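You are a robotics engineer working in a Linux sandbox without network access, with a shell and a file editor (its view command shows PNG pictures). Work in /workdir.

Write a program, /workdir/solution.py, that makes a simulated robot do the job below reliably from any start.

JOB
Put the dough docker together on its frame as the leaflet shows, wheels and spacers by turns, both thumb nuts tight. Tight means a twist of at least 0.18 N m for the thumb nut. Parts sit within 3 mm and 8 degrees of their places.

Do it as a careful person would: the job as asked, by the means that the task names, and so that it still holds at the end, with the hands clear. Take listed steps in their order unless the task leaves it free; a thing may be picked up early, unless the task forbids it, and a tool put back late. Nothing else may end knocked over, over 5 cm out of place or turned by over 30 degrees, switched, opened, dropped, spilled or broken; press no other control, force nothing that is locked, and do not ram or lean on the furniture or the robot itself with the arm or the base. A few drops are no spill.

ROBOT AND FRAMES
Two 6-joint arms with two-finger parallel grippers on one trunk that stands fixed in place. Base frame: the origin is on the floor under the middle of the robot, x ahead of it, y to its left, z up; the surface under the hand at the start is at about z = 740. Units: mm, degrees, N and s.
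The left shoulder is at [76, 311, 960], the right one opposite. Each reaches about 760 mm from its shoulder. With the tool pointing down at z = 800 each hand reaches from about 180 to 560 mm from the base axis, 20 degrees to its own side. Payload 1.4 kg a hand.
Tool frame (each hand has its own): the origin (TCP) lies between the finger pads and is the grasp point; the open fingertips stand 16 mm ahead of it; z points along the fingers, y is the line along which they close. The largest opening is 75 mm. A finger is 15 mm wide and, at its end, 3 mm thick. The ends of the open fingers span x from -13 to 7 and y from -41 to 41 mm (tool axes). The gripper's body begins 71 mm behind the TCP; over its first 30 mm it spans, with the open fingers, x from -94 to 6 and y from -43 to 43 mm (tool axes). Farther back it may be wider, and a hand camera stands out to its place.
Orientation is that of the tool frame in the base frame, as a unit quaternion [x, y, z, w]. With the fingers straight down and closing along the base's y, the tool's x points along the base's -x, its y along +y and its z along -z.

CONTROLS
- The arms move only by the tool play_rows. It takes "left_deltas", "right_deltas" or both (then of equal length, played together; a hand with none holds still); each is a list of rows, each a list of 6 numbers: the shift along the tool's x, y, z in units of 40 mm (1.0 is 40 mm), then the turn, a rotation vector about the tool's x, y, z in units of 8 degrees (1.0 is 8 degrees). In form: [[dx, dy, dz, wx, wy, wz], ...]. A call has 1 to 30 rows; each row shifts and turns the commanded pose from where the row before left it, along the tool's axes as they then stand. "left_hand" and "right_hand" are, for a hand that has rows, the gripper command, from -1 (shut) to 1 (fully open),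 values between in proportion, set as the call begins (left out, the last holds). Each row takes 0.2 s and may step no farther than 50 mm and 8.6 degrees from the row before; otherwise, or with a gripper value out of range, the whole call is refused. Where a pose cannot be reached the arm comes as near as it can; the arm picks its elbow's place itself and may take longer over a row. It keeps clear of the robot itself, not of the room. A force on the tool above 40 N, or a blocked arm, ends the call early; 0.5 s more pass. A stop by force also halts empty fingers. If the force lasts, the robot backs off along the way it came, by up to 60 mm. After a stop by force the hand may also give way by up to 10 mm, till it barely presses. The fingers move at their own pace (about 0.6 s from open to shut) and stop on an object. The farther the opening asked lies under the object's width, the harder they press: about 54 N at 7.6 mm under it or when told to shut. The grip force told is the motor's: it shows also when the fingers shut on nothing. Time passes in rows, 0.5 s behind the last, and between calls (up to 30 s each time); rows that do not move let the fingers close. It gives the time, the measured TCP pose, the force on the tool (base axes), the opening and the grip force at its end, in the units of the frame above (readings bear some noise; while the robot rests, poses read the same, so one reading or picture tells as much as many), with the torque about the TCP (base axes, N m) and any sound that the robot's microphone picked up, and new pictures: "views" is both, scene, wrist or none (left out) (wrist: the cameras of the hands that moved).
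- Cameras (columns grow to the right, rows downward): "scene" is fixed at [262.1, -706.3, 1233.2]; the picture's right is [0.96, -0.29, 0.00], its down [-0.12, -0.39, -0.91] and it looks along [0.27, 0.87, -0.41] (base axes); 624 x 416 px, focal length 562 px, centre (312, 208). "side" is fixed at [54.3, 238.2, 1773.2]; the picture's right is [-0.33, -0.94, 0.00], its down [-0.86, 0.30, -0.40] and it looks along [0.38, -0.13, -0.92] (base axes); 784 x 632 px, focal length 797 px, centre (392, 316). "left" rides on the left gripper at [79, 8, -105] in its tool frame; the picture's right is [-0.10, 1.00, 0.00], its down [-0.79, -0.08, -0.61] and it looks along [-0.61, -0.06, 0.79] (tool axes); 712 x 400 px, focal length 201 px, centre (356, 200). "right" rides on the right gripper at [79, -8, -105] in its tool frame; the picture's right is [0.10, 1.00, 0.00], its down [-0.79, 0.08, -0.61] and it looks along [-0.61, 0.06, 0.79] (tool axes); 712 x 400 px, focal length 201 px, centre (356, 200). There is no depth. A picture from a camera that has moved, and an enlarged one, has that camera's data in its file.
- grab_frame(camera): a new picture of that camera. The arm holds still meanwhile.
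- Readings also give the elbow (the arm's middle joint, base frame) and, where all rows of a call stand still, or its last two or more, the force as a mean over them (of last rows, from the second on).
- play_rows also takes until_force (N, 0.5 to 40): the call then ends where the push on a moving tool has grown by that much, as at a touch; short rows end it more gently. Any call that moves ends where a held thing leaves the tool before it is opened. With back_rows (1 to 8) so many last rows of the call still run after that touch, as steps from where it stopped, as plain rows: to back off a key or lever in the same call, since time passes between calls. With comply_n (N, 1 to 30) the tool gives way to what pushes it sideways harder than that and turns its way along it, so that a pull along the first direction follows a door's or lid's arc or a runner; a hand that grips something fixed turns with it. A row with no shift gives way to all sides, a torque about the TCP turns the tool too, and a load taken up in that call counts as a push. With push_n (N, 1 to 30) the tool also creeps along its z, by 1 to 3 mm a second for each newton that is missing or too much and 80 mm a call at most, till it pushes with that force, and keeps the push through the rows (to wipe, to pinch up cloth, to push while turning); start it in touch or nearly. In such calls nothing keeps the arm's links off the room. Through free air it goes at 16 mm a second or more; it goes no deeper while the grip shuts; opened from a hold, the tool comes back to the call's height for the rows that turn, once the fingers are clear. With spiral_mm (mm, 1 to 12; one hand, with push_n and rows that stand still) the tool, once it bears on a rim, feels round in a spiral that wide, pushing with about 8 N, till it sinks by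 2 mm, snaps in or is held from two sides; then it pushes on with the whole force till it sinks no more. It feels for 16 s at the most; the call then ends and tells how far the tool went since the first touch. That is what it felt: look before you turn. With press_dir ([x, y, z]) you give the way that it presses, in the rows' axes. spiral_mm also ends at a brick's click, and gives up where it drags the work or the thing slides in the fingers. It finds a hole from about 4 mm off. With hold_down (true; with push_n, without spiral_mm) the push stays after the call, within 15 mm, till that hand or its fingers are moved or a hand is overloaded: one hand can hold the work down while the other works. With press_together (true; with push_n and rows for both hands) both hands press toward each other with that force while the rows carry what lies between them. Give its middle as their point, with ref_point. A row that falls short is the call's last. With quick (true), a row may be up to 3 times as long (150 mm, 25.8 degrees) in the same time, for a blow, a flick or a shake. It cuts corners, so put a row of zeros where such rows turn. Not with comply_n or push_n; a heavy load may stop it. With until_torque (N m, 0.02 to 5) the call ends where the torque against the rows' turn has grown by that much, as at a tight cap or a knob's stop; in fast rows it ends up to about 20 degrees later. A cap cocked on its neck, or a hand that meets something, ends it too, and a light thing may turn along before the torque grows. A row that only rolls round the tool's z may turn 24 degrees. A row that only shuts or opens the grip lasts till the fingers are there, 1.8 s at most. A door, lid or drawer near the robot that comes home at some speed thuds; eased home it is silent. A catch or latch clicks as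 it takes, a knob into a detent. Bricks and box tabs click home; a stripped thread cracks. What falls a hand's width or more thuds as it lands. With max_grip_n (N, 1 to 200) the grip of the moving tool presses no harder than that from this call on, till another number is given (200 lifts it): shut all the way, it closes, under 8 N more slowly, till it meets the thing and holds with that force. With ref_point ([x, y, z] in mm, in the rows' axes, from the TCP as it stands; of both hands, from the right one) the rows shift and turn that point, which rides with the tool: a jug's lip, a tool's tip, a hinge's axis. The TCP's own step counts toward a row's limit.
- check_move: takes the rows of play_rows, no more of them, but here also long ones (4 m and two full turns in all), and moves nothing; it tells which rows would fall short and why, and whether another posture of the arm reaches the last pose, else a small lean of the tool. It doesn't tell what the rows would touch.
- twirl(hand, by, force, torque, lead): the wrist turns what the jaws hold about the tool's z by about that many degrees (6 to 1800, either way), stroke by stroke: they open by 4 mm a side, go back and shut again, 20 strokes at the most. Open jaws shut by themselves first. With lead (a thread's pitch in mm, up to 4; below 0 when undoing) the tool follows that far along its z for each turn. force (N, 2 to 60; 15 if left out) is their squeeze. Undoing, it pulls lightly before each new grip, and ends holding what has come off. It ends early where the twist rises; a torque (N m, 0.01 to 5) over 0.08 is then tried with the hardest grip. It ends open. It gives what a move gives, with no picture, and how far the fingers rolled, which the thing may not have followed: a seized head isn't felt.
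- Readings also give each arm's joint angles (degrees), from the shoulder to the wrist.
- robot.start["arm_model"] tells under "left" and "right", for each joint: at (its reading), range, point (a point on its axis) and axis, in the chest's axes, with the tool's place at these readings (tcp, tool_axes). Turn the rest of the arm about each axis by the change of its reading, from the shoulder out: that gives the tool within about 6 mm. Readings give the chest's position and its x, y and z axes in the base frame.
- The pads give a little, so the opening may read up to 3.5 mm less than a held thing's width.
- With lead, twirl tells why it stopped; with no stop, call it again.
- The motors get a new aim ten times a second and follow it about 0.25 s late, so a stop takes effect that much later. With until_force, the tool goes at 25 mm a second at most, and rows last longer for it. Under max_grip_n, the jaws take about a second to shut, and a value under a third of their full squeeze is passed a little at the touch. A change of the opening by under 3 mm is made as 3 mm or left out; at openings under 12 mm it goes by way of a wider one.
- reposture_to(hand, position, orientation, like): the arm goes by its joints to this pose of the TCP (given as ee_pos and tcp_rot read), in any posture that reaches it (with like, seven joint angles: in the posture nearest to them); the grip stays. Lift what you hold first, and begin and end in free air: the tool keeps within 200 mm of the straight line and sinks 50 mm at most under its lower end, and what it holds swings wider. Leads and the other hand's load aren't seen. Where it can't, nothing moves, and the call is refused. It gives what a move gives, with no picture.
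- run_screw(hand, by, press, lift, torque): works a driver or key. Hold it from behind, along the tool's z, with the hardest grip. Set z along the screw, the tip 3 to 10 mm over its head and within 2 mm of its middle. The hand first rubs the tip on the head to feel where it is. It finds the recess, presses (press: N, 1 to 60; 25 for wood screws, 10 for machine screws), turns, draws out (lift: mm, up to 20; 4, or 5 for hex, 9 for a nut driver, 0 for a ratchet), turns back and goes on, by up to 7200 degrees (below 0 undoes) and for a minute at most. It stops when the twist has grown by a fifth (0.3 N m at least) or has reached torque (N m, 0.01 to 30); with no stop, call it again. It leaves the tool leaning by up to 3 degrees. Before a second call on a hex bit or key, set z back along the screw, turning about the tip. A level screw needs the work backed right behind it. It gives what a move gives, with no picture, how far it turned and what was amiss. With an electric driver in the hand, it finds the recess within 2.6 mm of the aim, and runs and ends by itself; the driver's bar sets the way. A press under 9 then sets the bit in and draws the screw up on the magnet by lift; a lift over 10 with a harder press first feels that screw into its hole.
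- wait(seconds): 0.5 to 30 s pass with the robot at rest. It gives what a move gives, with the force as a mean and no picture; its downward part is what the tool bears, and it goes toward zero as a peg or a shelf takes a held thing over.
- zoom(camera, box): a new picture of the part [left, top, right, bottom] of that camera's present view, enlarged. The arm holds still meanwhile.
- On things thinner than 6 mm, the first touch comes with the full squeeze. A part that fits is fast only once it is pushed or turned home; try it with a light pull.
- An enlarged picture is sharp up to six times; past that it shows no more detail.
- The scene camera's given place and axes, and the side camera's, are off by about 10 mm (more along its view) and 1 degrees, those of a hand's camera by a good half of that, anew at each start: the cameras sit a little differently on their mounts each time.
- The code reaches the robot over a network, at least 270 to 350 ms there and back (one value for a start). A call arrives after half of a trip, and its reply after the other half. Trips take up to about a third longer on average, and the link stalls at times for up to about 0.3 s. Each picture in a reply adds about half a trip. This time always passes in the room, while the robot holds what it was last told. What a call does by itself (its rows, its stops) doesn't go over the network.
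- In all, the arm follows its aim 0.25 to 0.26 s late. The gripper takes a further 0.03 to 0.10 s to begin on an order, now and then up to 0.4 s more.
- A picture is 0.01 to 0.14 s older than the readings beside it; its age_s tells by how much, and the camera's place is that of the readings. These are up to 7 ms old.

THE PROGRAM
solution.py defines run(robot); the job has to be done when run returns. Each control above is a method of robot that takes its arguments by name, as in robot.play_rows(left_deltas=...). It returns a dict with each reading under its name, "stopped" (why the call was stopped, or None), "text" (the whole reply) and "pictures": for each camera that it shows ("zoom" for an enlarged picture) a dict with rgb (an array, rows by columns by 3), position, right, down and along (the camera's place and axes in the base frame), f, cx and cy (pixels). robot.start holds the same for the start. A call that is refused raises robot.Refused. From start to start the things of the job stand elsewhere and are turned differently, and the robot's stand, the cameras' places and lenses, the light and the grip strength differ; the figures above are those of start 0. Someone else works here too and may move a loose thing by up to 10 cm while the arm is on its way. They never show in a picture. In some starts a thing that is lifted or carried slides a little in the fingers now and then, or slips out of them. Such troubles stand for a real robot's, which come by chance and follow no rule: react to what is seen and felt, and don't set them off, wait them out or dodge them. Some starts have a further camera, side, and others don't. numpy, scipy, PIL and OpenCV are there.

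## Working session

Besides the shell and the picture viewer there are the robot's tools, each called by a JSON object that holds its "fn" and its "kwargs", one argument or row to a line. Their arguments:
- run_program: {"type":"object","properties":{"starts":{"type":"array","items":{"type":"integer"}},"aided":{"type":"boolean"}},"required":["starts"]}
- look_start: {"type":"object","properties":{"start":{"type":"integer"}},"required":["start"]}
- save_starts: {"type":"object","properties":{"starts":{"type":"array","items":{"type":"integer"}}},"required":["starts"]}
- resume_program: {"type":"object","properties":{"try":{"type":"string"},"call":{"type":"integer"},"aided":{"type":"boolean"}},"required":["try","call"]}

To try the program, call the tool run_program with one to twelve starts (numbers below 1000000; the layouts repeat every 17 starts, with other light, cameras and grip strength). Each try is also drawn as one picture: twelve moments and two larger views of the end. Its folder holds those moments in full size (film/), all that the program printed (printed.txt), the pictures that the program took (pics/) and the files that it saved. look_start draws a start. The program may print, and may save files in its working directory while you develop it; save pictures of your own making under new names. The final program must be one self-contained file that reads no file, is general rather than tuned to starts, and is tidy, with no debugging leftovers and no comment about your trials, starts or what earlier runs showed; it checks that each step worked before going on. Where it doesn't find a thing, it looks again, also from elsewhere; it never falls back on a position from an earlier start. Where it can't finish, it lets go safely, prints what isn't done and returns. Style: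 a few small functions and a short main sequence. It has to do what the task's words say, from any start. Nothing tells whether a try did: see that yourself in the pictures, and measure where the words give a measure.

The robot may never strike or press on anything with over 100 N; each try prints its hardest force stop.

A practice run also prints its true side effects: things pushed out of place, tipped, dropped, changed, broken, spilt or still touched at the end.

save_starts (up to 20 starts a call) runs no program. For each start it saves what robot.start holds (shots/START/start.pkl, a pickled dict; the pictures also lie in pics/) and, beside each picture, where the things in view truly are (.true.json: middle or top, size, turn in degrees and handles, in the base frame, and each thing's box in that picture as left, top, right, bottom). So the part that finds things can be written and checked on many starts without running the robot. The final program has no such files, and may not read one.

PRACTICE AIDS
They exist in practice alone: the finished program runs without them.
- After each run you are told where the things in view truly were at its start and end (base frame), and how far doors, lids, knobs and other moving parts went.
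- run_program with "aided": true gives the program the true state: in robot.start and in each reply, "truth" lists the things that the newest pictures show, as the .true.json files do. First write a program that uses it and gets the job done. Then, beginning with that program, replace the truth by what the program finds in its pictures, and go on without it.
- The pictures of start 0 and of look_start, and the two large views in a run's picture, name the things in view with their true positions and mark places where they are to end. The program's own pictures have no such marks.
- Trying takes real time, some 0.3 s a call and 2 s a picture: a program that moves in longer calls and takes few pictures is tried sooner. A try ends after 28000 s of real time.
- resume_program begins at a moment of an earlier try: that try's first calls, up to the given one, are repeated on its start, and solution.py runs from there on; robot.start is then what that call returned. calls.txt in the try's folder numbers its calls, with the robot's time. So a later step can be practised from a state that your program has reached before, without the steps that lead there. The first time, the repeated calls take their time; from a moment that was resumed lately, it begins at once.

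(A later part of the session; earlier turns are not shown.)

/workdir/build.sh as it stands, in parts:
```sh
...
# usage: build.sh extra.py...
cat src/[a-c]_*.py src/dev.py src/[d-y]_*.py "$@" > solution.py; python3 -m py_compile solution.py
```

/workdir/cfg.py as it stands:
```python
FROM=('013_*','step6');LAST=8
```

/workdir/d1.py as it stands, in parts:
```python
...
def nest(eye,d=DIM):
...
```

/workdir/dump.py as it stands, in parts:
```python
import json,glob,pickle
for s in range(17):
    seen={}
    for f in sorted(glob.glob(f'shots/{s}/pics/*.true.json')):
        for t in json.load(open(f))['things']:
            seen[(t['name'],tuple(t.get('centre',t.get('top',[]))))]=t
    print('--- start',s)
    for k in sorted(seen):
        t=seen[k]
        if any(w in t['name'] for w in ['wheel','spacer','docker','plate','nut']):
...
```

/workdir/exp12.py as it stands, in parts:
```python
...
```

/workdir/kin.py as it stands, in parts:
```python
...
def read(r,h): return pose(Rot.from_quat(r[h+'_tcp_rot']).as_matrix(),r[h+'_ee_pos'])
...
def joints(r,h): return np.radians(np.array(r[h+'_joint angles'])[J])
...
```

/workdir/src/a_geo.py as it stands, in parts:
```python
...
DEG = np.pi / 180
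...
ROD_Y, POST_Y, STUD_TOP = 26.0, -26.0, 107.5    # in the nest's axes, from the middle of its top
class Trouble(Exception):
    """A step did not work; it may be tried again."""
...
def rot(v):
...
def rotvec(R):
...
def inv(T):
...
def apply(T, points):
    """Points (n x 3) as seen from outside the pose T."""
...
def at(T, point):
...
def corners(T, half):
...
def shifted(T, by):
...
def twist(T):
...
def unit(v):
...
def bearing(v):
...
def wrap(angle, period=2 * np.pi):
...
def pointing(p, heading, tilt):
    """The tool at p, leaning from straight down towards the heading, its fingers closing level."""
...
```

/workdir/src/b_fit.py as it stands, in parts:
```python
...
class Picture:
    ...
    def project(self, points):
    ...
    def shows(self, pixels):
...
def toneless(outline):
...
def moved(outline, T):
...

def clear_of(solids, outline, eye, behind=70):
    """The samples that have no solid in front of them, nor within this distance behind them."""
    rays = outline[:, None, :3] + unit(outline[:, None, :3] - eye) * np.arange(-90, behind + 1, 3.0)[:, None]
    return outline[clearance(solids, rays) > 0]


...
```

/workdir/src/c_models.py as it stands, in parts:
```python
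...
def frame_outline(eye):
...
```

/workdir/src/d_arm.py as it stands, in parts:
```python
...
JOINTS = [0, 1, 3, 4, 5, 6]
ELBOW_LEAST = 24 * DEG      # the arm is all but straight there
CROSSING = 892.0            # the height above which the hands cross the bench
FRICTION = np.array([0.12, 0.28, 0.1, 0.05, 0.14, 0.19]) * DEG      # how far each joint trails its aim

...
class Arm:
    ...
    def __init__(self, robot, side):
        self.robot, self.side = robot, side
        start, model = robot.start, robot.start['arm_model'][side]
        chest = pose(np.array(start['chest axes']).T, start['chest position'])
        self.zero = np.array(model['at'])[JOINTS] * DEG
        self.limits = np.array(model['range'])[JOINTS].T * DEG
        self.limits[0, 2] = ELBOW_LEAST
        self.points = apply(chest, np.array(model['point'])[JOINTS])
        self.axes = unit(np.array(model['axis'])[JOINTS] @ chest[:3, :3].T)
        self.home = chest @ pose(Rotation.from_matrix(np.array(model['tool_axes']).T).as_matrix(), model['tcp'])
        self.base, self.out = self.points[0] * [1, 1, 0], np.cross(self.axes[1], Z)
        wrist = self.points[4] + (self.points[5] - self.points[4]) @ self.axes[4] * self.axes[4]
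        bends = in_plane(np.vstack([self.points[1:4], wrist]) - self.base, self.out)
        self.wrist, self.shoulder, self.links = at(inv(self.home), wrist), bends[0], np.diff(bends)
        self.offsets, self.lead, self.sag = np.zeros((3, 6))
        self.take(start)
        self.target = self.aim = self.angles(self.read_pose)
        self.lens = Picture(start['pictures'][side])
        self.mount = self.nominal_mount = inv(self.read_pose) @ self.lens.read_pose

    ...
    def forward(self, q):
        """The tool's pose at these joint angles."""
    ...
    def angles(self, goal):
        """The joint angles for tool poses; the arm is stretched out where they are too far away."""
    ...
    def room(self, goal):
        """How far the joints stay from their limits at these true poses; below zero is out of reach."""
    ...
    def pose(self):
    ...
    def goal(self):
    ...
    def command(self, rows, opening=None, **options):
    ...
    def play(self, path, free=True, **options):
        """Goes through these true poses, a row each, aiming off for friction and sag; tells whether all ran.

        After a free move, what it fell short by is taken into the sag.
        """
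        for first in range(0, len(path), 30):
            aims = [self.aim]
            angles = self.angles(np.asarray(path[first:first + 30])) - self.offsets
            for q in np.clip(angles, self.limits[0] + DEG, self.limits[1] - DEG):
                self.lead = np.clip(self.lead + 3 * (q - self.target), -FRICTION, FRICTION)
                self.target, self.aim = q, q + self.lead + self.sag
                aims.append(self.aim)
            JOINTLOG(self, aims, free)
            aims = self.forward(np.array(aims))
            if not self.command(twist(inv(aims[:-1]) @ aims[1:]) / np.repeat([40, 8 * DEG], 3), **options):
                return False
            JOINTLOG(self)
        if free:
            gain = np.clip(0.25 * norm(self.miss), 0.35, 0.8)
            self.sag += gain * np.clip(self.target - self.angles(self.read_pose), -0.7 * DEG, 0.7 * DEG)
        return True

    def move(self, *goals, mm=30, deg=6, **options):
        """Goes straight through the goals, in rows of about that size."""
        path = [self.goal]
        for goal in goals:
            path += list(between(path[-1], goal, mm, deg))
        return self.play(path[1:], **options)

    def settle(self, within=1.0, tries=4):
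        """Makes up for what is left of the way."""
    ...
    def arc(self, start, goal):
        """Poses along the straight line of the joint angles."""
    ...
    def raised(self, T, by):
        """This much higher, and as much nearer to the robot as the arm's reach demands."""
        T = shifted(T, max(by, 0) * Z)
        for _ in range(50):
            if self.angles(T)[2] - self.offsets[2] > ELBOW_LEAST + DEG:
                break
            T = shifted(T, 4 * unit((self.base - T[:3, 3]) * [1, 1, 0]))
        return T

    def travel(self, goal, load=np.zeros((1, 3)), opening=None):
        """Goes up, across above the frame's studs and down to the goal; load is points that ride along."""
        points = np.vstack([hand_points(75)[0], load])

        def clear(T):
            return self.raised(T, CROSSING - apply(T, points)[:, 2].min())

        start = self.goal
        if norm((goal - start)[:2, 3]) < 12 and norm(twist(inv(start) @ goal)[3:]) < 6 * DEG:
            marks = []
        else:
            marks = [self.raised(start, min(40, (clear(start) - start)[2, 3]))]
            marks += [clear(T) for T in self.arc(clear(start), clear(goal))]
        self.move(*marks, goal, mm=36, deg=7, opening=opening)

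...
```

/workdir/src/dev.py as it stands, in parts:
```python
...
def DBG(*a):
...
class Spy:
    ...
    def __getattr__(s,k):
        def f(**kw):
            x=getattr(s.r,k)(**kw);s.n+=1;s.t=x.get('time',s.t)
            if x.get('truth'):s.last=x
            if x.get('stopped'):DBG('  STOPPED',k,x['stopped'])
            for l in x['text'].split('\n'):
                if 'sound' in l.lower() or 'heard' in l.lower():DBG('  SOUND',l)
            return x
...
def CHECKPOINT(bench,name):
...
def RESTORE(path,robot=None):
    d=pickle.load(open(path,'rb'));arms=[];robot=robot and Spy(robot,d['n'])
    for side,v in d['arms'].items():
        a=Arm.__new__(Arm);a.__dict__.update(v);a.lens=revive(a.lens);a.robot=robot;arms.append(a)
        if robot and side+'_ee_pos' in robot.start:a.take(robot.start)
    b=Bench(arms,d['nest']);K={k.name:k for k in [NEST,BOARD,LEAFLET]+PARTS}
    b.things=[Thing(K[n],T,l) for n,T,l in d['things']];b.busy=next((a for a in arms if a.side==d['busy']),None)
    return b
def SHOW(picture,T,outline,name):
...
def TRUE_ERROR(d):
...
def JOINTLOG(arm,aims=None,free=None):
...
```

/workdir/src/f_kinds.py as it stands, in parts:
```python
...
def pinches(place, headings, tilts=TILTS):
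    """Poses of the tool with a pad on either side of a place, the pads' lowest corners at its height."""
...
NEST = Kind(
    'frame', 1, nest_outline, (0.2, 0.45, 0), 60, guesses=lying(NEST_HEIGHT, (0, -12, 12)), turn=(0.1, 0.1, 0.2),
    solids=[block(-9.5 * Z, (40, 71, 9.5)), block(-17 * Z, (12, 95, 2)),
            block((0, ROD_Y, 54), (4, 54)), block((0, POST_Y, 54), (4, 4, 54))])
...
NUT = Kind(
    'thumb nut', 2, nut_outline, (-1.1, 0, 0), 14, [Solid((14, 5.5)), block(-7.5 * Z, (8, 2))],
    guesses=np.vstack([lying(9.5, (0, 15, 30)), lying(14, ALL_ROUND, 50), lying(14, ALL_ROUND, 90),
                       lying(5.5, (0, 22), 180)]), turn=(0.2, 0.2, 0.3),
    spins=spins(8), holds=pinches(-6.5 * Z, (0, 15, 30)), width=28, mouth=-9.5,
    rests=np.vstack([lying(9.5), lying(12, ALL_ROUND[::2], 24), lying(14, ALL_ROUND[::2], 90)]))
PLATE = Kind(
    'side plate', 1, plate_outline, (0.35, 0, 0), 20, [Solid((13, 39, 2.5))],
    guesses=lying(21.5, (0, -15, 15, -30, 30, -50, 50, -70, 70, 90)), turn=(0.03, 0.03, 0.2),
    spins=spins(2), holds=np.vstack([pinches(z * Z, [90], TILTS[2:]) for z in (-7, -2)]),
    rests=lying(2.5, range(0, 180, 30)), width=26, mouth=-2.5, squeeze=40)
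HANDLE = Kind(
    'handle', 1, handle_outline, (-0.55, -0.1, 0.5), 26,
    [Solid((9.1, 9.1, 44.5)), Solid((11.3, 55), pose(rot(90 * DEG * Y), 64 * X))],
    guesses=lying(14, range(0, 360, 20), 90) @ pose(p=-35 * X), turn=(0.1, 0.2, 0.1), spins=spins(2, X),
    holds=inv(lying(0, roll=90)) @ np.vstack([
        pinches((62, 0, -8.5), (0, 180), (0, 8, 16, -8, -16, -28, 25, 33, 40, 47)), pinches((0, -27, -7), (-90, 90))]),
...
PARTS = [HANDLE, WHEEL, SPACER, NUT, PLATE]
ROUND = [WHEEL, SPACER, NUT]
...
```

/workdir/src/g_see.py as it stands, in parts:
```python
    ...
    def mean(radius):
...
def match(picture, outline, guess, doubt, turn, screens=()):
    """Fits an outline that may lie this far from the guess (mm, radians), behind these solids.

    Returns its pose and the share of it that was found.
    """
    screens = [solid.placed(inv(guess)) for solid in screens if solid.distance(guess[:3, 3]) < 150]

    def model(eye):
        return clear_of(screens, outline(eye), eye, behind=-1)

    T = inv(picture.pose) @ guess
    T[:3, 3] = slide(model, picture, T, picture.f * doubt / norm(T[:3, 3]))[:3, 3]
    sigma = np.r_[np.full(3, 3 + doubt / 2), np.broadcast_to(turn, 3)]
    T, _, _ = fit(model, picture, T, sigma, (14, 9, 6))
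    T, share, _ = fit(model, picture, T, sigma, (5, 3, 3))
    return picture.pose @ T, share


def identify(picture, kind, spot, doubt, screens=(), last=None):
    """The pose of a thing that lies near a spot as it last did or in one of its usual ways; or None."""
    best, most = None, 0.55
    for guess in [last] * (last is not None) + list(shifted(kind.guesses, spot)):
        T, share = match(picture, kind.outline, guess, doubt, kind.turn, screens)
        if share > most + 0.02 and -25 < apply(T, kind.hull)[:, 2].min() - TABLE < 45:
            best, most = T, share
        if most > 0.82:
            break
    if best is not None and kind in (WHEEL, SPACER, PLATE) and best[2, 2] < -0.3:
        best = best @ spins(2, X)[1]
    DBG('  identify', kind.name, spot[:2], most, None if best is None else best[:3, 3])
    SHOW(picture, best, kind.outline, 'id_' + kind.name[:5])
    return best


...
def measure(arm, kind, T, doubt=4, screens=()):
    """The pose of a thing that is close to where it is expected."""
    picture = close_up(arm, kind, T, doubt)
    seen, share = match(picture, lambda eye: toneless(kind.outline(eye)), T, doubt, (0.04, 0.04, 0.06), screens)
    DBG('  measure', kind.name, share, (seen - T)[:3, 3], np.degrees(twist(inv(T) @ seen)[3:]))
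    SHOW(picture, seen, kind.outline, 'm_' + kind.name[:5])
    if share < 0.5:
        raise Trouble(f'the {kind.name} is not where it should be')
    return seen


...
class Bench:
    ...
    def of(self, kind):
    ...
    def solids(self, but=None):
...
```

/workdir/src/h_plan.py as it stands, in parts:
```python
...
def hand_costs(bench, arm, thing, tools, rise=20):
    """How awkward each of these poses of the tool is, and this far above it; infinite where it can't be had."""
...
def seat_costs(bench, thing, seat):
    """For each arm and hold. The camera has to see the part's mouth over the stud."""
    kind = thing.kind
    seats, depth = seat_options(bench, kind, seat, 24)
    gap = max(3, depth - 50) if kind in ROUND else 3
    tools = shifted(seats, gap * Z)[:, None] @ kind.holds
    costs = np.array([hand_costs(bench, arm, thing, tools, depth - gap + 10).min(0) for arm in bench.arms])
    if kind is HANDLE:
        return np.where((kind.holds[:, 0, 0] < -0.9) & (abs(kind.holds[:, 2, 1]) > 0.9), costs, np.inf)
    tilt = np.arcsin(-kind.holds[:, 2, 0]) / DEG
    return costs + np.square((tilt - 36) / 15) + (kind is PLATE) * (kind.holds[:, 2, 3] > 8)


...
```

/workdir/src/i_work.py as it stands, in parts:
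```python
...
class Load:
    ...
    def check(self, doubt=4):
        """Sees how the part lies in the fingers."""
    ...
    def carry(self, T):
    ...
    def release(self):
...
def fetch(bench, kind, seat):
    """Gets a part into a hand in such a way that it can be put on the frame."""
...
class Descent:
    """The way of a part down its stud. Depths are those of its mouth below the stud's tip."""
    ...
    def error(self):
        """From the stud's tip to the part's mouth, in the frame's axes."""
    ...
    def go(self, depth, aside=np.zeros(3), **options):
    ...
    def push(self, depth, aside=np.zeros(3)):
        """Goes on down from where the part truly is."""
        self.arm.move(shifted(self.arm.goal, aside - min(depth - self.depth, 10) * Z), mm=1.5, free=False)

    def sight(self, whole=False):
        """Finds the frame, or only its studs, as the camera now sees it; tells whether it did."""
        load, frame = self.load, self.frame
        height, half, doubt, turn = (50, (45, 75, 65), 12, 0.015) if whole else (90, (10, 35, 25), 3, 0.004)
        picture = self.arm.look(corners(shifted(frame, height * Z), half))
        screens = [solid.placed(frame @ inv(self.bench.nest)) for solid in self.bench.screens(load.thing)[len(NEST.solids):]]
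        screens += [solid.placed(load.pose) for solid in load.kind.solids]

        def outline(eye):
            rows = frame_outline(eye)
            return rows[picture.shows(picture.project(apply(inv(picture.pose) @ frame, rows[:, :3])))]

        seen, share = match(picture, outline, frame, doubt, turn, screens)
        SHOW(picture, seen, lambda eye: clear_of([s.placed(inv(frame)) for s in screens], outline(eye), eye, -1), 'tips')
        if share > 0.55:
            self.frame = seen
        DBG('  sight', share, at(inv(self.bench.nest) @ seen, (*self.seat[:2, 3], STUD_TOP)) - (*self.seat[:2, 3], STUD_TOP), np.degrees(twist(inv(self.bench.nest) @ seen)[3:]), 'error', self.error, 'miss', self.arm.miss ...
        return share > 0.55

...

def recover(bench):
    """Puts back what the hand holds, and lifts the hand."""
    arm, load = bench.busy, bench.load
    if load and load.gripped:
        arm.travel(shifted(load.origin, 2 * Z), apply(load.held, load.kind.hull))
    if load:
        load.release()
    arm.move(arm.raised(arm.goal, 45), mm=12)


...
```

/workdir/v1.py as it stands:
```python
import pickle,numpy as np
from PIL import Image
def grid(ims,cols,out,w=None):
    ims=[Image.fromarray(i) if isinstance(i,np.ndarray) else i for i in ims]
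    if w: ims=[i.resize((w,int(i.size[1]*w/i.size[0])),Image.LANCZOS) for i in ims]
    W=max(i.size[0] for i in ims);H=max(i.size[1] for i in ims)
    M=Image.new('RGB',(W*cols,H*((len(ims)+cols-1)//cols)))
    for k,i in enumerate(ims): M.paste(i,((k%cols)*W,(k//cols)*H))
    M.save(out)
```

View /workdir/a.png

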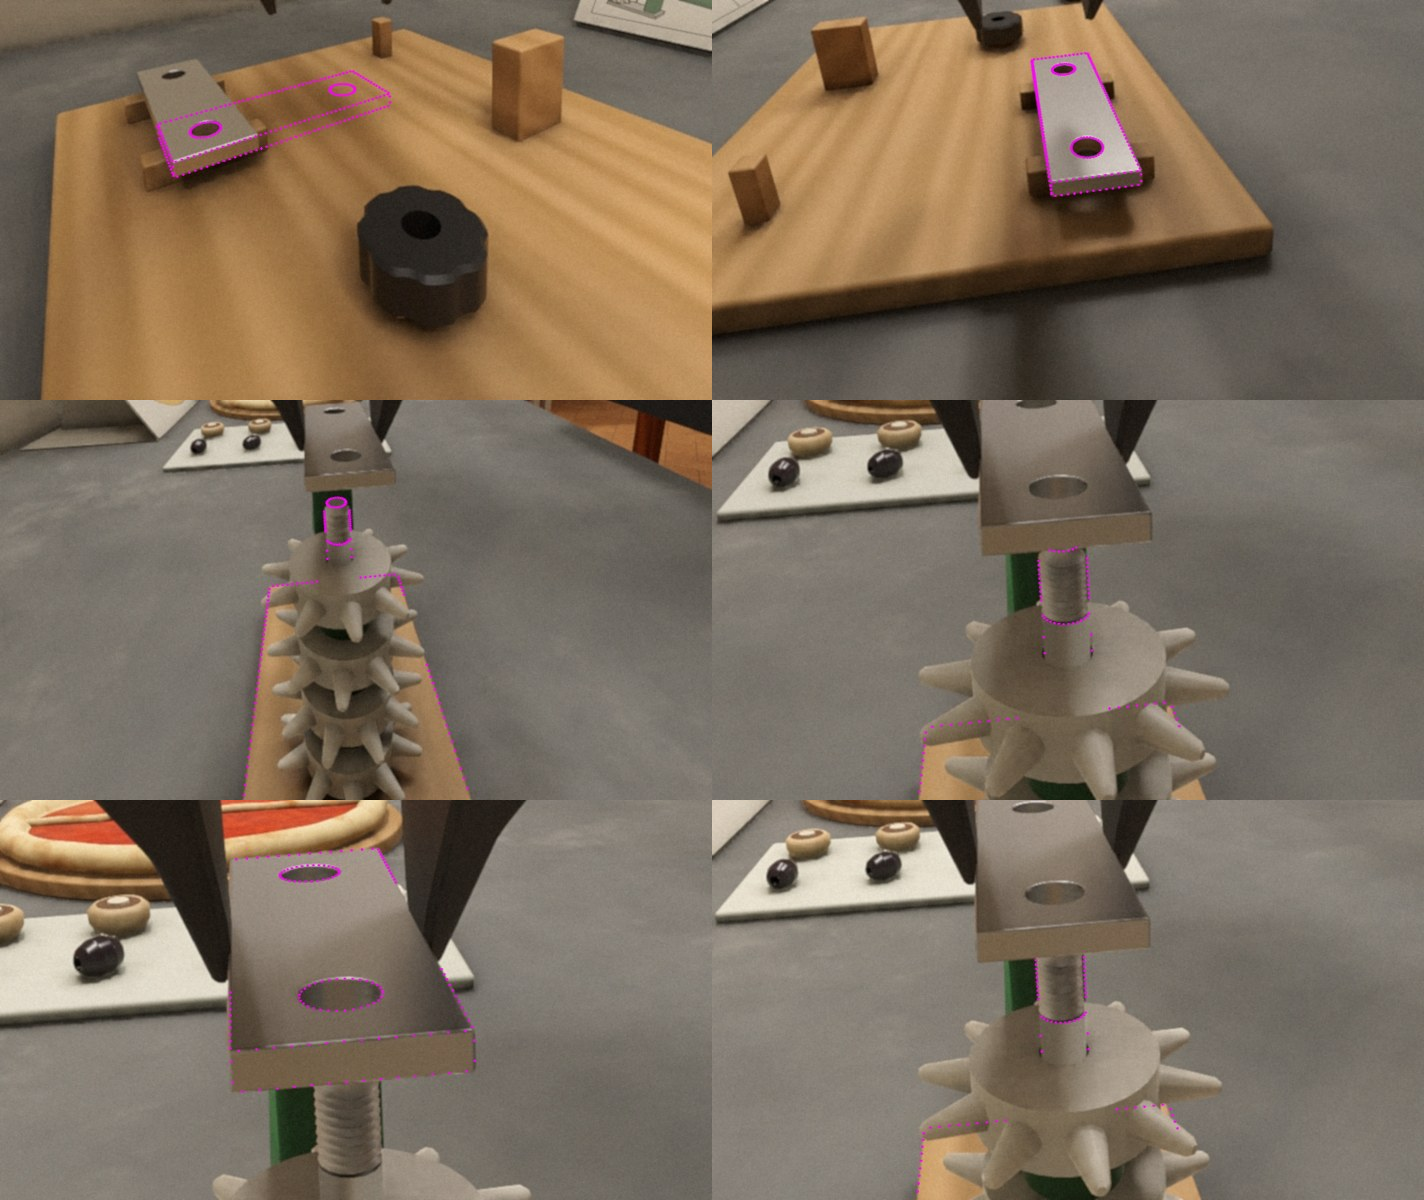

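```bash
cd /workdir; cat > t21.py <<'E'
import pickle,glob,sys,numpy as np
np.set_printoptions(precision=2,suppress=True,linewidth=220)
def load(f):
    L=[]
    with open(f,'rb') as h:
        while True:
            try:L.append(pickle.load(h))
            except EOFError:return L
if __name__=='__main__':
    L=[r for r in load('runs/019_start8/joints.pkl') if r['side']=='left']
    D=np.degrees
    for r in L[-46:-8]:
        print(r['who'][1][:4],r['who'][2][:5].ljust(5),'daim',D(r['aims'][-1]-r['aims'][0])[:4],'dread',D(r['read']-r['before'])[:4],'aim-read',D(r['aims'][-1]-r['read'])[:4],'miss',r['miss'])
E
python3 t21.py; cat runs/01[39]_*/log.txt | awk '/identify/{k=$2; if($NF!="None"){for(i=3;i<=NF;i++)if($i ~ /\]$/){s=$(i+1);break}; h[k" "int(s*10)/10]++}} END{for(k in h)print k,h[k]}' | sort | awk '{a[$1]=a[$1]" "$2":"$3} END{for(k in a)print k,a[k]}'
```

```text
take fetch daim [-0.    1.71  0.6  -2.24] dread [ 0.12  1.51  0.85 -2.29] aim-read [ 0.13  0.71 -0.07 -0.34] miss [-0.7  -0.33  1.02]
take fetch daim [ 0.04  1.92  0.31 -2.3 ] dread [-0.15  2.16  0.24 -2.37] aim-read [ 0.18  0.4   0.06 -0.16] miss [ 0.55 -0.75 -0.17]
take fetch daim [-0.03 -6.12 -1.95  7.42] dread [-0.19 -5.74 -1.11  6.75] aim-read [ 0.32 -0.   -0.8   0.46] miss [-1.73  0.67 -1.75]
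trav carry daim [ 43.41  37.29 -86.32  16.47] dread [ 43.42  38.54 -89.31  18.84] aim-read [ 0.07 -1.24  2.13 -1.68] miss [-1.63 -1.29  0.  ]
go enter daim [-0.3   3.41 -5.42  3.28] dread [-0.28  2.15 -3.03  1.88] aim-read [ 0.09 -0.84  1.41 -1.14] miss [ 0.42  0.87 -2.17]
go enter daim [-0.02 -1.46  3.35 -2.35] dread [-0.   -0.6   2.63 -1.94] aim-read [ 0.07 -1.71  2.14 -1.56] miss [ 0.32  0.52 -2.47]
push enter daim [-0.08 -0.87  2.63 -2.21] dread [ 0.   -1.96  4.55 -3.18] aim-read [-0.01 -1.28  1.46 -1.27] miss [0.84 0.25 0.48]
go enter daim [-0.03  2.14 -5.87  4.13] dread [-0.04  0.86 -4.32  3.21] aim-read [-0.   -0.01 -0.1  -0.34] miss [0.48 0.27 0.95]
go enter daim [-0.01 -1.47  3.37 -2.36] dread [-0.05  0.98 -1.04  0.16] aim-read [ 0.04 -2.46  4.31 -2.87] miss [ 1.9  -0.23  2.95]
go enter daim [ 0.43 -0.05 -1.05  0.47] dread [ 0.21 -1.73  3.6  -2.24] aim-read [ 0.27 -1.44  0.9  -0.75] miss [ 0.81 -0.93 -3.  ]
go enter daim [-0.03 -1.13  3.04 -2.19] dread [ 0.05 -1.62  3.37 -2.29] aim-read [ 0.19 -0.95  0.57 -0.66] miss [ 0.6  -1.39  2.68]
go enter daim [ 0.4   1.65 -3.06  2.02] dread [ 0.46  0.96 -2.27  1.48] aim-read [ 0.11 -0.64  0.54 -0.43] miss [ 0.53 -0.97 -0.96]
go enter daim [-0.03 -1.27  2.97 -2.16] dread [-0.13  0.01  0.25 -0.36] aim-read [ 0.21 -1.92  3.26 -2.22] miss [ 1.76 -0.47  4.04]
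go enter daim [-0.36  1.03 -3.28  2.43] dread [-0.25 -0.65 -0.41  0.62] aim-read [ 0.02 -0.75  0.89 -0.63] miss [ 2.35 -0.89  2.75]
go enter daim [-0.01 -1.35  3.12 -2.23] dread [ 0.02 -1.98  5.43 -3.3 ] aim-read [-0.01 -0.12 -1.42  0.43] miss [0.4  0.2  1.75]
go enter daim [-0.16  1.55 -3.33  2.5 ] dread [-0.14  1.15 -4.22  2.82] aim-read [-0.05 -0.22  0.33 -0.27] miss [ 1.53 -1.41  3.61]
go enter daim [-0.01 -1.34  3.1  -2.22] dread [-0.02 -0.89  4.21 -2.85] aim-read [-0.04 -0.67 -0.78  0.36] miss [ 0.37 -0.43 -1.68]
go enter daim [-0.03  1.43 -3.01  2.29] dread [-0.05  1.19 -4.04  2.87] aim-read [-0.06 -1.16  1.82 -1.15] miss [ 1.31 -0.99  0.32]
go enter daim [-0.01 -1.3   3.03 -2.19] dread [-0.02 -1.17  4.07 -2.87] aim-read [-0.04 -1.29  0.78 -0.46] miss [ 0.95 -1.03 -1.29]
go enter daim [-0.05  1.96 -4.37  3.2 ] dread [-0.02 -0.37 -0.9   1.47] aim-read [-0.06  0.26 -1.25  0.52] miss [-0.51 -0.08 -0.07]
go enter daim [-0.01 -1.41  3.26 -2.3 ] dread [ 0.04  0.1   0.64 -0.64] aim-read [-0.1  -1.25  1.37 -1.14] miss [-0.43 -0.55  2.12]
push enter daim [-0.07 -1.14  4.64 -3.48] dread [ 0.05 -2.76  6.43 -4.59] aim-read [-0.21 -0.38  1.   -0.77] miss [ 0.33 -2.08  7.77]
go enter daim [ 0.35  1.55 -5.77  4.44] dread [ 0.13  2.57 -6.78  4.8 ] aim-read [ 0.01 -1.4   2.02 -1.13] miss [-0.41 -2.43 -1.25]
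go enter daim [-0.03 -1.28  2.99 -2.16] dread [-0.1  -1.75  4.94 -3.14] aim-read [ 0.08 -0.94  0.06 -0.16] miss [-1.05 -0.97 -1.86]
push enter daim [-0.04 -0.48  2.3  -1.68] dread [-0.02 -0.52  1.49 -0.71] aim-read [ 0.04 -1.3   1.57 -1.38] miss [-1.   -0.05  1.59]
go enter daim [ 0.13  2.79 -7.3   5.15] dread [ 0.17  1.51 -5.3   3.84] aim-read [-0.   -0.01 -0.43 -0.07] miss [-1.44 -0.21 -0.01]
go enter daim [-0.03 -1.41  3.24 -2.29] dread [-0.16 -0.37  0.81 -0.9 ] aim-read [ 0.13 -1.04  2.   -1.46] miss [0.77 0.17 6.17]
go enter daim [ 0.05  1.22 -2.37  1.48] dread [ 0.17  0.16  0.46 -0.17] aim-read [ 0.01 -1.25  1.72 -1.15] miss [-0.22 -1.05 -3.93]
go enter daim [-0.03 -1.39  3.21 -2.27] dread [-0.17 -0.4   1.25 -1.27] aim-read [ 0.15 -2.24  3.67 -2.16] miss [ 1.48 -1.45  0.87]
go enter daim [ 0.08  0.35 -1.6   1.29] dread [ 0.11 -1.2   2.21 -1.1 ] aim-read [ 0.09 -1.3   1.01 -0.31] miss [ 1.3  -1.87 -5.05]
go enter daim [-0.03 -1.29  3.   -2.17] dread [-0.2  -2.07  4.5  -2.72] aim-read [ 0.27 -0.52 -0.49  0.23] miss [ 1.4   0.46 -0.76]
go enter daim [ 0.13  1.89 -3.98  2.9 ] dread [ 0.1   0.11 -0.89  0.9 ] aim-read [ 0.13  0.79 -2.75  1.84] miss [ 0.11 -0.81 -4.74]
go enter daim [-0.03 -1.35  3.12 -2.23] dread [-0.02  0.19  0.16 -0.42] aim-read [ 0.12 -0.75  0.21  0.03] miss [ 1.01 -1.31 -0.94]
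go enter daim [ 0.    1.7  -3.72  2.7 ] dread [ 0.09  0.39 -1.43  1.38] aim-read [ 0.05  0.12 -1.32  0.96] miss [-0.21 -0.99 -4.78]
go enter daim [-0.03 -1.36  3.16 -2.25] dread [-0.07  0.89 -1.22  0.64] aim-read [ 0.09 -2.14  3.06 -1.93] miss [ 0.1  -1.19 -1.27]
go enter daim [ 0.02  0.44 -1.67  1.23] dread [ 0.02 -0.26 -0.56  0.59] aim-read [ 0.09 -1.53  2.09 -1.23] miss [ 0.89 -0.97 -2.85]
go enter daim [-0.03 -1.27  2.98 -2.16] dread [ 0.   -1.39  3.71 -2.19] aim-read [ 0.06 -1.41  1.36 -1.2 ] miss [-0.43 -0.12 -1.25]
push enter daim [ 0.01 -0.69  2.87 -2.27] dread [ 0.06 -2.48  5.32 -3.72] aim-read [ 0.01 -0.14 -0.05 -0.22] miss [-0.22 -0.95  4.65]
side  0.6:6 0.7:1 0.9:7 1:4
spacer  0.8:1 0.9:34 1:14
wheel  0.5:1 0.6:8 0.7:43 0.8:14
board  0.8:1 0.9:7
thumb  0.6:1 0.7:4 0.8:11
leaflet  0.9:3 1:5
frame  0.8:1 0.9:7
handle  0.6:1 0.7:2 0.8:15 0.9:23
```

```bash
cd /workdir; cat > t22.py <<'E'
from t21 import *
D=np.degrees
rows=[]
for f in sorted(glob.glob(f'runs/{sys.argv[1]}/joints.pkl')):
    L=load(f)
    for side in('left','right'):
        R=[r for r in L if r['side']==side];out=[];fr=[]
        for a,b in zip(R,R[1:]):
            if b['who'][2]=='enter' and b['who'][1]=='go' and b['free'] and D(b['target'][2])>42:
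                az=-b['target'][0];c,s=np.cos(az),np.sin(az);m=b['miss'];out.append([c*m[0]+s*m[1],-s*m[0]+c*m[1],m[2],D(b['target'][2])])
            # reversal: lost motion
            da,db=D(a['aims'][-1]-a['aims'][-2]),D(b['aims'][-1]-b['aims'][0]);loss=D((b['aims'][-1]-b['read'])-(a['aims'][-1]-a['read']))
            ok=(abs(db)>1)&(abs(db)<12)&(abs(D(a['aims'][-1]-a['aims'][0]))>1)&(da*db<0)&(D(b['target'][2])>50)&(b['who'][1] not in('push',))&(a['who'][1]!='push')&('ease' not in a['who']+b['who'])
            fr.append(np.where(ok,loss*np.sign(db)/2,np.nan))
        o=np.array(out);fr=np.array(fr)
        import warnings;warnings.simplefilter('ignore')
        print(f.split('/')[1],side,len(o),'mean',o.mean(0),'sd',o.std(0)[:3],'F',np.nanmedian(fr,0),np.isfinite(fr).sum(0))
E
python3 t22.py '019_*'; cat > t23.py <<'E'
from t10 import *
b=RESTORE('runs/019_start8/cp_step7.pkl');th=b.of(PLATE)[0]
for nx,ny in((507,-60),(557,-60),(557,-10),(507,40),(557,40)):
    for arm,h in zip(b.arms,(-90,90)):
        print(nx,ny,arm.side,[(t,int(np.degrees(arm.angles(pointing([nx,ny,880],h*DEG,t*DEG))[2])),int(np.degrees(arm.room(pointing([nx,ny,880],h*DEG,t*DEG))))) for t in(32,38,43,47,51,56)])
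E
python3 t23.py; python3 dump.py | grep -i "frame" | cut -c1-100 | head -20
```

```text
019_start14 left 4 mean [-0.13  0.27  0.48 58.03] sd [0.64 1.24 1.95] F [0.16 0.48 0.04 0.13 0.23 0.24] [3 4 4 3 3 1]
019_start14 right 13 mean [ 0.47 -0.1   0.46 83.14] sd [1.01 0.5  0.83] F [0.19 0.36 0.2  0.21 0.26 0.03] [ 3 24 17 29  4  3]
019_start5 left 6 mean [ 0.34 -0.42  0.01 85.95] sd [0.46 0.36 1.35] F [0.15 0.49 0.29 0.19 0.07 0.1 ] [ 1 17  4  5  4  3]
019_start5 right 11 mean [ 0.15  0.14  0.91 87.99] sd [0.98 0.87 1.19] F [0.14 0.36 0.24 0.17  nan 0.21] [ 1  9  9 22  0  2]
019_start6 left 7 mean [ 0.59  0.06  1.22 81.37] sd [1.07 0.49 2.25] F [0.11 0.37 0.15 0.13 0.05 0.09] [ 2 17  5 18  6  2]
019_start6 right 12 mean [ 0.27  0.08  0.66 87.16] sd [0.51 0.64 1.24] F [0.19 0.34 0.16 0.25 0.21 0.08] [ 3  8  2 15  2  4]
019_start8 left 9 mean [-0.01  0.51  0.51 80.31] sd [0.45 0.63 2.07] F [0.16 0.33 0.22 0.16 0.02 0.15] [ 1 16  7 14  2  3]
019_start8 right 24 mean [ 0.39 -0.14  0.21 86.97] sd [0.81 0.95 1.35] F [0.05 0.45 0.03 0.05 0.08 0.04] [ 3  6 18 40  3  1]
507 -60 left [(32, 13, -10), (38, 36, 11), (43, 47, 23), (47, 54, 30), (51, 60, 36), (56, 67, 42)]
507 -60 right [(32, 60, 31), (38, 65, 36), (43, 70, 41), (47, 73, 44), (51, 76, 40), (56, 79, 35)]
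557 -60 left [(32, 13, -10), (38, 13, -10), (43, 13, -10), (47, 13, -10), (51, 13, -10), (56, 36, 11)]
557 -60 right [(32, 13, -11), (38, 31, 6), (43, 40, 15), (47, 45, 20), (51, 50, 25), (56, 55, 30)]
557 -10 left [(32, 13, -10), (38, 13, -10), (43, 13, -10), (47, 29, 5), (51, 39, 15), (56, 48, 24)]
557 -10 right [(32, 13, -11), (38, 13, -11), (43, 25, 0), (47, 36, 11), (51, 44, 18), (56, 51, 26)]
507 40 left [(32, 56, 29), (38, 63, 35), (43, 68, 40), (47, 71, 44), (51, 74, 41), (56, 78, 36)]
507 40 right [(32, 27, 2), (38, 44, 19), (43, 53, 28), (47, 59, 34), (51, 64, 39), (56, 70, 41)]
557 40 left [(32, 13, -10), (38, 22, -2), (43, 36, 12), (47, 43, 18), (51, 48, 24), (56, 54, 30)]
557 40 right [(32, 13, -11), (38, 13, -11), (43, 13, -11), (47, 13, -11), (51, 29, 3), (56, 42, 17)]
   dough docker frame [507.0, 40.0, 810.0] [78.0, 26.0, 112.0] yaw -90.0 tilt 0 [754.0, 866.0] 
   dough docker frame [507.0, -60.0, 810.0] [78.0, 26.0, 112.0] yaw -90.0 tilt 0 [754.0, 866.0] 
   dough docker frame [507.0, -60.0, 810.0] [78.0, 26.0, 112.0] yaw -90.0 tilt 0 [754.0, 866.0] 
   dough docker frame [507.0, -60.0, 810.0] [78.0, 26.0, 112.0] yaw -90.0 tilt 0 [754.0, 866.0] 
   dough docker frame [557.0, -60.0, 810.0] [78.0, 26.0, 112.0] yaw -90.0 tilt 0 [754.0, 866.0] 
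   dough docker frame [507.0, -60.0, 810.0] [78.0, 26.0, 112.0] yaw -90.0 tilt 0 [754.0, 866.0] 
   dough docker frame [507.0, -60.0, 810.0] [78.0, 26.0, 112.0] yaw -90.0 tilt 0 [754.0, 866.0] 
   dough docker frame [507.0, -60.0, 810.0] [78.0, 26.0, 112.0] yaw -90.0 tilt 0 [754.0, 866.0] 
   dough docker frame [507.0, -60.0, 810.0] [78.0, 26.0, 112.0] yaw -90.0 tilt 0 [754.0, 866.0] 
   dough docker frame [557.0, -10.0, 810.0] [78.0, 26.0, 112.0] yaw -90.0 tilt 0 [754.0, 866.0] 
   dough docker frame [507.0, -60.0, 810.0] [78.0, 26.0, 112.0] yaw -90.0 tilt 0 [754.0, 866.0] 
   dough docker frame [557.0, -10.0, 810.0] [78.0, 26.0, 112.0] yaw -90.0 tilt 0 [754.0, 866.0] 
   dough docker frame [507.0, 40.0, 810.0] [78.0, 26.0, 112.0] yaw -90.0 tilt 0 [754.0, 866.0] 
   dough docker frame [507.0, -60.0, 810.0] [78.0, 26.0, 112.0] yaw -90.0 tilt 0 [754.0, 866.0] 
   dough docker frame [507.0, -60.0, 810.0] [78.0, 26.0, 112.0] yaw -90.0 tilt 0 [754.0, 866.0] 
   dough docker frame [507.0, -60.0, 810.0] [78.0, 26.0, 112.0] yaw -90.0 tilt 0 [754.0, 866.0] 
   dough docker frame [507.0, -60.0, 810.0] [78.0, 26.0, 112.0] yaw -90.0 tilt 0 [754.0, 866.0] 
```

```bash
cd /workdir; python3 - <<'E'
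p='src/d_arm.py';s=open(p).read()
s=s.replace("[0.12, 0.28, 0.1, 0.05, 0.14, 0.19]","[0.14, 0.36, 0.16, 0.14, 0.15, 0.16]")
s=s.replace("        self.target = self.aim = self.angles(self.read_pose)\n        self.lens","        self.target, self.aim = self.angles(self.read_pose), self.read_pose\n        self.lens")
s=s.replace("            self.target = self.aim = self.angles(self.read_pose)\n","            self.target, self.aim = self.angles(self.read_pose), self.read_pose\n")
a=s.index("        for first in range(0, len(path), 30):");b=s.index("    def move(self")
s=s[:a]+'''        for first in range(0, len(path), 30):
            aims = [self.aim]
            angles = self.angles(np.asarray(path[first:first + 30])) - self.offsets
            for q in np.clip(angles, self.limits[0] + 2 * DEG, self.limits[1] - 2 * DEG):
                self.lead = np.clip(self.lead + 3 * (q - self.target), -FRICTION, FRICTION)
                self.target, T = q, self.forward(q + self.lead)
                aims.append(pose(rot(self.sag[3:]) @ T[:3, :3], T[:3, 3] + self.sag[:3]))
            aims, self.aim = np.array(aims), aims[-1]
            JOINTLOG(self, self.angles(aims), free)
            if not self.command(twist(inv(aims[:-1]) @ aims[1:]) / np.repeat([40, 8 * DEG], 3), **options):
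                return False
            JOINTLOG(self)
        if free:
            short = np.r_[-self.miss, rotvec(self.goal[:3, :3] @ self.pose[:3, :3].T)]
            most = np.repeat([6, DEG], 3)
            self.sag += np.clip(0.2 * norm(self.miss), 0.3, 0.8) * np.clip(short, -most, most)
        return True

'''+s[b:]
s=s.replace("ELBOW_LEAST = 24 * DEG ","ELBOW_LEAST = 23 * DEG ").replace("> ELBOW_LEAST + DEG:","> ELBOW_LEAST + 2 * DEG:")
s=s.replace("mm=36, deg=7, opening=opening)","mm=36, deg=7, opening=opening)")
open(p,'w').write(s)

p='src/dev.py';s=open(p).read()
s=s.replace("        if robot and side+'_ee_pos'","""        if a.aim.shape==(6,):
            A,B=a.forward(a.aim),a.forward(a.aim-a.sag);a.aim=A;a.sag=np.r_[(A-B)[:3,3],rotvec(A[:3,:3]@B[:3,:3].T)];a.limits[0,2]=ELBOW_LEAST
        if robot and side+'_ee_pos'""")
s=s.replace("if 'sound' in l.lower() or 'heard' in l.lower():","if 'sound' in l.lower() or 'heard' in l.lower() or 'out of reach' in l:")
open(p,'w').write(s)

p='src/b_fit.py';s=open(p).read()
s=s.replace("np.arange(-90, behind + 1, 3.0)","np.arange(-141, behind + 1, 3.0)") if False else s
s=s.replace('''def clear_of(solids, outline, eye, behind=70):
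    """The samples that have no solid in front of them, nor within this distance behind them."""
    rays = outline[:, None, :3] + unit(outline[:, None, :3] - eye) * np.arange(-90, behind + 1, 3.0)[:, None]
''','''def clear_of(solids, outline, eye, span=(-90, 70)):
    """The samples whose lines of sight meet no solid within this span in front of them and behind them."""
    rays = outline[:, None, :3] + unit(outline[:, None, :3] - eye) * np.arange(*span, 3.0)[:, None]
''')
open(p,'w').write(s)

p='src/g_see.py';s=open(p).read()
s=s.replace("return clear_of(screens, outline(eye), eye, behind=-1)","return clear_of(screens, outline(eye), eye, (-90, 0))")
s=s.replace("np.full(3, 3 + doubt / 2)","np.full(3, 0.6 * doubt)")
s=s.replace("    best, most = None, 0.55\n","    best, most = None, 0.7 if kind is PLATE else 0.58\n")
s=s.replace("    if share < 0.5:\n        raise","    if share < 0.58:\n        raise")
open(p,'w').write(s)

p='src/h_plan.py';s=open(p).read()
s=s.replace("    costs = np.array([hand_costs(bench, arm, thing, tools, depth - gap + 10).min(0) for arm in bench.arms])","    costs = 2 * np.array([hand_costs(bench, arm, thing, tools, depth - gap + 10).min(0) for arm in bench.arms])")
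open(p,'w').write(s)

p='src/i_work.py';s=open(p).read()
a=s.index('    def sight(self');b=s.index('def recover(')
s=s[:a]+'''    def landmarks(self, eye):
        """The outline of the frame and of the round parts last put on it, as far as the eye sees them."""
        bench, rows = self.bench, []
        placed = [(thing, inv(bench.nest) @ thing.pose) for thing in bench.things if not thing.loose]
        placed = [(thing, T) for thing, T in placed if thing.kind in PARTS] + [(self.load.thing, inv(self.frame) @ self.load.pose)] * (bench.load is not None)
        marks = sorted((pair for pair in placed if pair[0].kind in ROUND and not pair[0].loose), key=lambda pair: -pair[1][2, 3])[:2]
        for mark, T in [(None, None)] + marks:
            outline = moved(toneless(mark.kind.outline(at(inv(T), eye))), T)[::2] if mark else frame_outline(eye)
            screens = [solid.placed(T) for thing, T in placed if thing is not mark for solid in thing.kind.solids]
            rows.append(clear_of(screens + NEST.solids[2:] * bool(mark), outline, eye, (-150, 0)))
        return np.vstack(rows)

    def sight(self, whole=False):
        """Finds the frame, or only its upper part, as the camera now sees it; tells whether it did."""
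        height, half, doubt, turn = (50, (45, 75, 65), 12, 0.015) if whole else (90, (10, 35, 25), 3, 0.003)
        picture = self.arm.look(corners(shifted(self.frame, height * Z), half))
        T = inv(picture.pose) @ self.frame
        outline = self.landmarks(inv(T)[:3, 3])
        outline = outline[picture.shows(picture.project(apply(T, outline[:, :3])))]
        seen, share = match(picture, lambda eye: outline, self.frame, doubt, turn)
        SHOW(picture, seen, lambda eye: outline, 'tips')
        if share > 0.55:
            self.frame = seen
        DBG('  sight', share, at(inv(self.bench.nest) @ seen, (*self.seat[:2, 3], STUD_TOP)) - (*self.seat[:2, 3], STUD_TOP), np.degrees(twist(inv(self.bench.nest) @ seen)[3:]), 'error', self.error, 'miss', self.arm.miss, TRUE_ERROR(self))
        return share > 0.55

    def look(self):
        self.load.check()
        return self.sight()

    def enter(self):
        """Lines the part up and tries it on the stud, until it goes on."""
        self.load.carry(self.pose(-16))
        if not self.sight(whole=True):
            raise Trouble('the frame is not to be seen in its nest')
        self.sight()
        for _ in range(24):
            self.go(-12, mm=5, free=False)
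            self.go(-4, mm=3)
            if self.look() and norm(self.error[:2]) < 1.2:
                self.push(5.5, -self.error * [0.5, 0.5, 0])
                if not -1 < self.depth < 1 and self.depth < 3.5:
                    self.push(5)
                DBG('  peck', self.error)
                if self.depth > 1.5 and (self.depth > 4.5 and self.load.kind is not NUT or self.look() and self.depth > 2):
                    return
        raise Trouble(f'the {self.load.kind.name} would not go on its stud')

    def ease(self, shoulder, tries):
        """Feels its way over a shoulder of the stud; tells whether it got past."""
        for k in range(tries):
            aside = 0.3 * np.sqrt(k % 12) * rot(2.4 * k * Z) @ X
            if k:
                self.go(shoulder - 6, aside, mm=4, free=False)
                if k % 6 == 1:
                    self.look()
            if self.depth < shoulder - 4:
                self.go(shoulder - 2, aside, mm=2, free=False)
            before = self.error
            self.push(shoulder + 4.5)
            DBG('  lower', shoulder, k, before, self.error, self.arm.reply[self.arm.side + '_ft_force'])
            if self.depth > shoulder + 1.5:
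                return True
        return False

    def lower(self):
        """Lets the part down as far as the hand can go."""
        kind = self.load.kind
        if not self.ease(13, 4 if kind in ROUND else 20) or kind is HANDLE and not self.ease(19, 20):
            return
        for depth in np.linspace(self.depth, self.last, int(2 + abs(self.last - self.depth) / 15))[1:]:
            self.go(depth, mm=4, free=False)
            DBG('  down', depth, self.error, self.arm.reply[self.arm.side + '_ft_force'])
            if self.depth < depth - 6:
                return

    def find(self, depth, doubt=4):
        """How deep the part sits once it has been let go."""
        thing = self.load.thing
        self.sight()
        guess = self.frame @ inv(self.bench.nest) @ thing.pose
        guess[:3, 3] = self.pose(depth)[:3, 3]
        seen = inv(self.frame) @ measure(self.arm, thing.kind, guess, doubt, self.bench.screens(thing))
        off = seen[:3, 3] - self.seat[:3, 3]
        DBG('  found', off, np.degrees(np.arccos(abs(seen[2, 2]))))
        if norm(off[:2]) > 3 or abs(seen[2, 2]) < np.cos(7 * DEG):
            raise Trouble(f'the {thing.kind.name} does not sit on its stud')
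        thing.pose = self.bench.nest @ shifted(seen, -off * [1, 1, 0])
        return self.full - off[2]


def put_on(bench, kind, seat):
    load = fetch(bench, kind, seat)
    descent, arm, thing = Descent(bench, load, seat), load.arm, load.thing
    descent.enter()
    if kind is not NUT:
        descent.lower()
    depth = descent.depth
    load.release()
    thing.pose = bench.nest @ inv(descent.frame) @ thing.pose
    if kind is NUT:
        descent.find(depth)
        CHECKPOINT(bench, 'latched')
        tighten(descent, depth)
    else:
        depth = descent.find(descent.full, 6)
        DBG('SEATED', kind.name, depth - descent.full, 't', arm.robot.t)
    thing.loose = False
    arm.move(shifted(arm.goal, -40 * arm.goal[:3, 2] if kind is HANDLE else 30 * Z), mm=10)


'''+s[b:]
s=s.replace("min(depth - self.depth, 10)","min(depth - self.depth, 12)")
open(p,'w').write(s)
E
cat > src/j_nut.py <<'E'
# ---------------------------------------------------------------- tightening a nut

def sweep(descent):
    """The longest clockwise stroke round a seated nut: poses of the tool in the frame's axes."""
    bench, arm, best = descent.bench, descent.arm, []
    azimuth = (arm.azimuth(descent.pose(0)[:3, 3]) - bearing(bench.nest[:3, 0])) / DEG
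    for tilt in (38, 43, 47):
        tools = pinches(descent.seat[:3, 3] - 4.5 * Z, azimuth + np.arange(56, -57, -7), [tilt])
        runs, count = ndimage.label(hand_costs(bench, arm, descent.load.thing, bench.nest @ tools, 10) < 2.5)
        best = max([best] + [tools[runs == k + 1] for k in range(count)], key=len)
    if len(best) < 6:
        raise Trouble('there is no room to turn the thumb nut')
    DBG('  sweep', len(best), np.degrees(bearing(-best[[0, -1], :3, 0].reshape(-1, 3))), np.degrees(np.arcsin(-best[0, 2, 0])))
    return best


def tighten(descent, depth):
    arm, tools = descent.arm, sweep(descent)

    def path(depth):
        return descent.frame @ shifted(tools, (descent.full - depth) * Z)

    def tq():
        return np.array(arm.reply[arm.side + '_wrist_torque']), np.array(arm.reply[arm.side + '_ft_force'])

    arm.move(*arm.arc(arm.goal, path(depth)[0])[1:], mm=20, deg=6)
    for stroke in range(45):
        if stroke % 3 == 0 or depth > 12:
            arm.settle(1.5, 1)
            depth = descent.find(depth)
            DBG('  stroke', stroke, 'depth', depth, 'phase', np.degrees(wrap(bearing(descent.load.thing.pose[:3, 0]), 45 * DEG)), TRUE_ERROR(descent))
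            if depth > descent.full - 0.9:
                CHECKPOINT(descent.bench, 'near')
                return
        done = arm.play([path(depth)[0]] * 5 + list(path(depth + 2)), free=False, opening=0, max_grip_n=25, until_torque=0.3)
        DBG('   turned', done, arm.opening, arm.miss, *tq())
        depth += 1.25 * 7 * (len(tools) - 1) / 360
        arm.play([arm.goal] * 2 + list(path(depth)[::-1]), opening=NUT.opening + 2)


E
echo "FROM=('019_*','step7');LAST=9" > cfg.py; ./build.sh cfg.py exp12.py; grep "CHECKPOINT step[67]" runs/019_*/log.txt
```

```text
runs/019_start14/log.txt:CHECKPOINT step6 call 311 time 423.80
runs/019_start14/log.txt:CHECKPOINT step7 call 417 time 629.60
runs/019_start5/log.txt:CHECKPOINT step6 call 333 time 432.90
runs/019_start5/log.txt:CHECKPOINT step7 call 399 time 535.70
runs/019_start6/log.txt:CHECKPOINT step6 call 331 time 456.60
runs/019_start6/log.txt:CHECKPOINT step7 call 381 time 543.80
runs/019_start8/log.txt:CHECKPOINT step6 call 387 time 508.90
runs/019_start8/log.txt:CHECKPOINT step7 call 454 time 611.40
```

{"fn": "resume_program", "kwargs": {
  "try": "runs/019_start6",
  "call": 381,
  "aided": true
}}

```text
start 6: the program crashed; ended at 712 s after 109 calls; force stops 0; side effects: none; picture: runs/020_start6/film.png
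truly, at the start (base frame, mm): spiked wheel middle [404.0, -139.0, 746.0], turned 17.0 degrees; spacer ring middle [569.0, -7.0, 746.0], turned -107.0 degrees; spiked wheel middle [636.0, -130.0, 746.0], turned -119.0 degrees; spacer ring middle [679.0, -55.0, 746.0], turned 174.0 degrees; spiked wheel middle [323.0, -268.0, 746.0], turned -116.0 degrees; spacer ring middle [416.0, -68.0, 746.0], turned -25.0 degrees; spiked wheel middle [522.0, -273.0, 746.0], turned 124.0 degrees; docker handle middle [510.0, 246.0, 761.0], turned 64.0 degrees; side plate middle [464.0, 263.0, 761.0], turned -90.0 degrees; thumb nut middle [432.0, 68.0, 747.0], turned 65.0 degrees; thumb nut middle [492.0, 168.0, 757.0], turned -96.0 degrees; dough docker frame middle [507.0, -60.0, 810.0], turned -90.0 degrees; mozzarella slice middle [460.0, -398.0, 754.0], turned -30.0 degrees; black olive middle [526.0, -398.0, 757.0], turned 7.0 degrees; mozzarella slice middle [457.0, -462.0, 754.0], turned 30.0 degrees; parts board middle [513.0, 213.0, 762.0], turned -90.0 degrees
truly, at the end (base frame, mm): spiked wheel middle [508.0, -33.0, 768.0], turned 17.0 degrees; spacer ring middle [507.0, -34.0, 804.0], turned -53.0 degrees; spiked wheel middle [507.0, -34.0, 815.0], turned -133.0 degrees; spacer ring middle [507.0, -34.0, 827.0], turned 160.0 degrees; spiked wheel middle [507.0, -34.0, 839.0], turned -49.0 degrees; spacer ring middle [507.0, -34.0, 780.0], turned -1.0 degrees; spiked wheel middle [507.0, -34.0, 792.0], turned 142.0 degrees; docker handle middle [506.0, -140.0, 803.0], turned -91.0 degrees; side plate middle [507.0, -60.0, 850.0], turned -90.0 degrees; thumb nut middle [507.0, -34.0, 868.0], turned 100.0 degrees; thumb nut middle [492.0, 168.0, 757.0], turned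 -96.0 degrees; dough docker frame middle [507.0, -60.0, 810.0], turned -91.0 degrees; parts board middle [513.0, 213.0, 762.0], turned -90.0 degrees; leaflet middle [817.0, 60.0, 873.0], turned -89.0 degrees; black olive middle [526.0, -398.0, 757.0], turned 7.0 degrees; mozzarella slice middle [460.0, -398.0, 754.0], turned -30.0 degrees
Traceback (most recent call last):
  File "solution.py", line 1565, in run
    persist(bench,put_on,kind,seat)
    ~~~~~~~^^^^^^^^^^^^^^^^^^^^^^^^
  File "solution.py", line 1506, in persist
    return step(bench, *arguments)
  File "solution.py", line 1474, in put_on
    load = fetch(bench, kind, seat)
  File "solution.py", line 1335, in fetch
    if (seen := approach(bench, way)) is not None:
                ~~~~~~~~^^^^^^^^^^^^
  File "solution.py", line 1290, in approach
    seen = bench.revise(arm, thing)
  File "solution.py", line 1121, in revise
    seen = identify(picture, thing.kind, thing.place * [1, 1, 0] + TABLE * Z, 22, self.screens(thing), thing.pose)
  File "solution.py", line 1010, in identify
    T, share = match(picture, kind.outline, guess, doubt, kind.turn, screens)
               ~~~~~^^^^^^^^^^^^^^^^^^^^^^^^^^^^^^^^^^^^^^^^^^^^^^^^^^^^^^^^^
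  File "solution.py", line 999, in match
    T[:3, 3] = slide(model, picture, T, picture.f * doubt / norm(T[:3, 3]))[:3, 3]
               ~~~~~^^^^^^^^^^^^^^^^^^^^^^^^^^^^^^^^^^^^^^^^^^^^^^^^^^^^^^^
  File "solution.py", line 348, in slide
    contrast = np.log(picture.sample(places - gap) + 8) - np.log(picture.sample(places + gap) + 8)
                      ~~~~~~~~~~~~~~^^^^^^^^^^^^^^
  File "solution.py", line 198, in sample
    grid = pixels.reshape(len(pixels), -1, 2).astype(np.float32)
           ~~~~~~~~~~~~~~^^^^^^^^^^^^^^^^^^^^
ValueError: cannot reshape array of size 0 into shape (0,newaxis,2)
```

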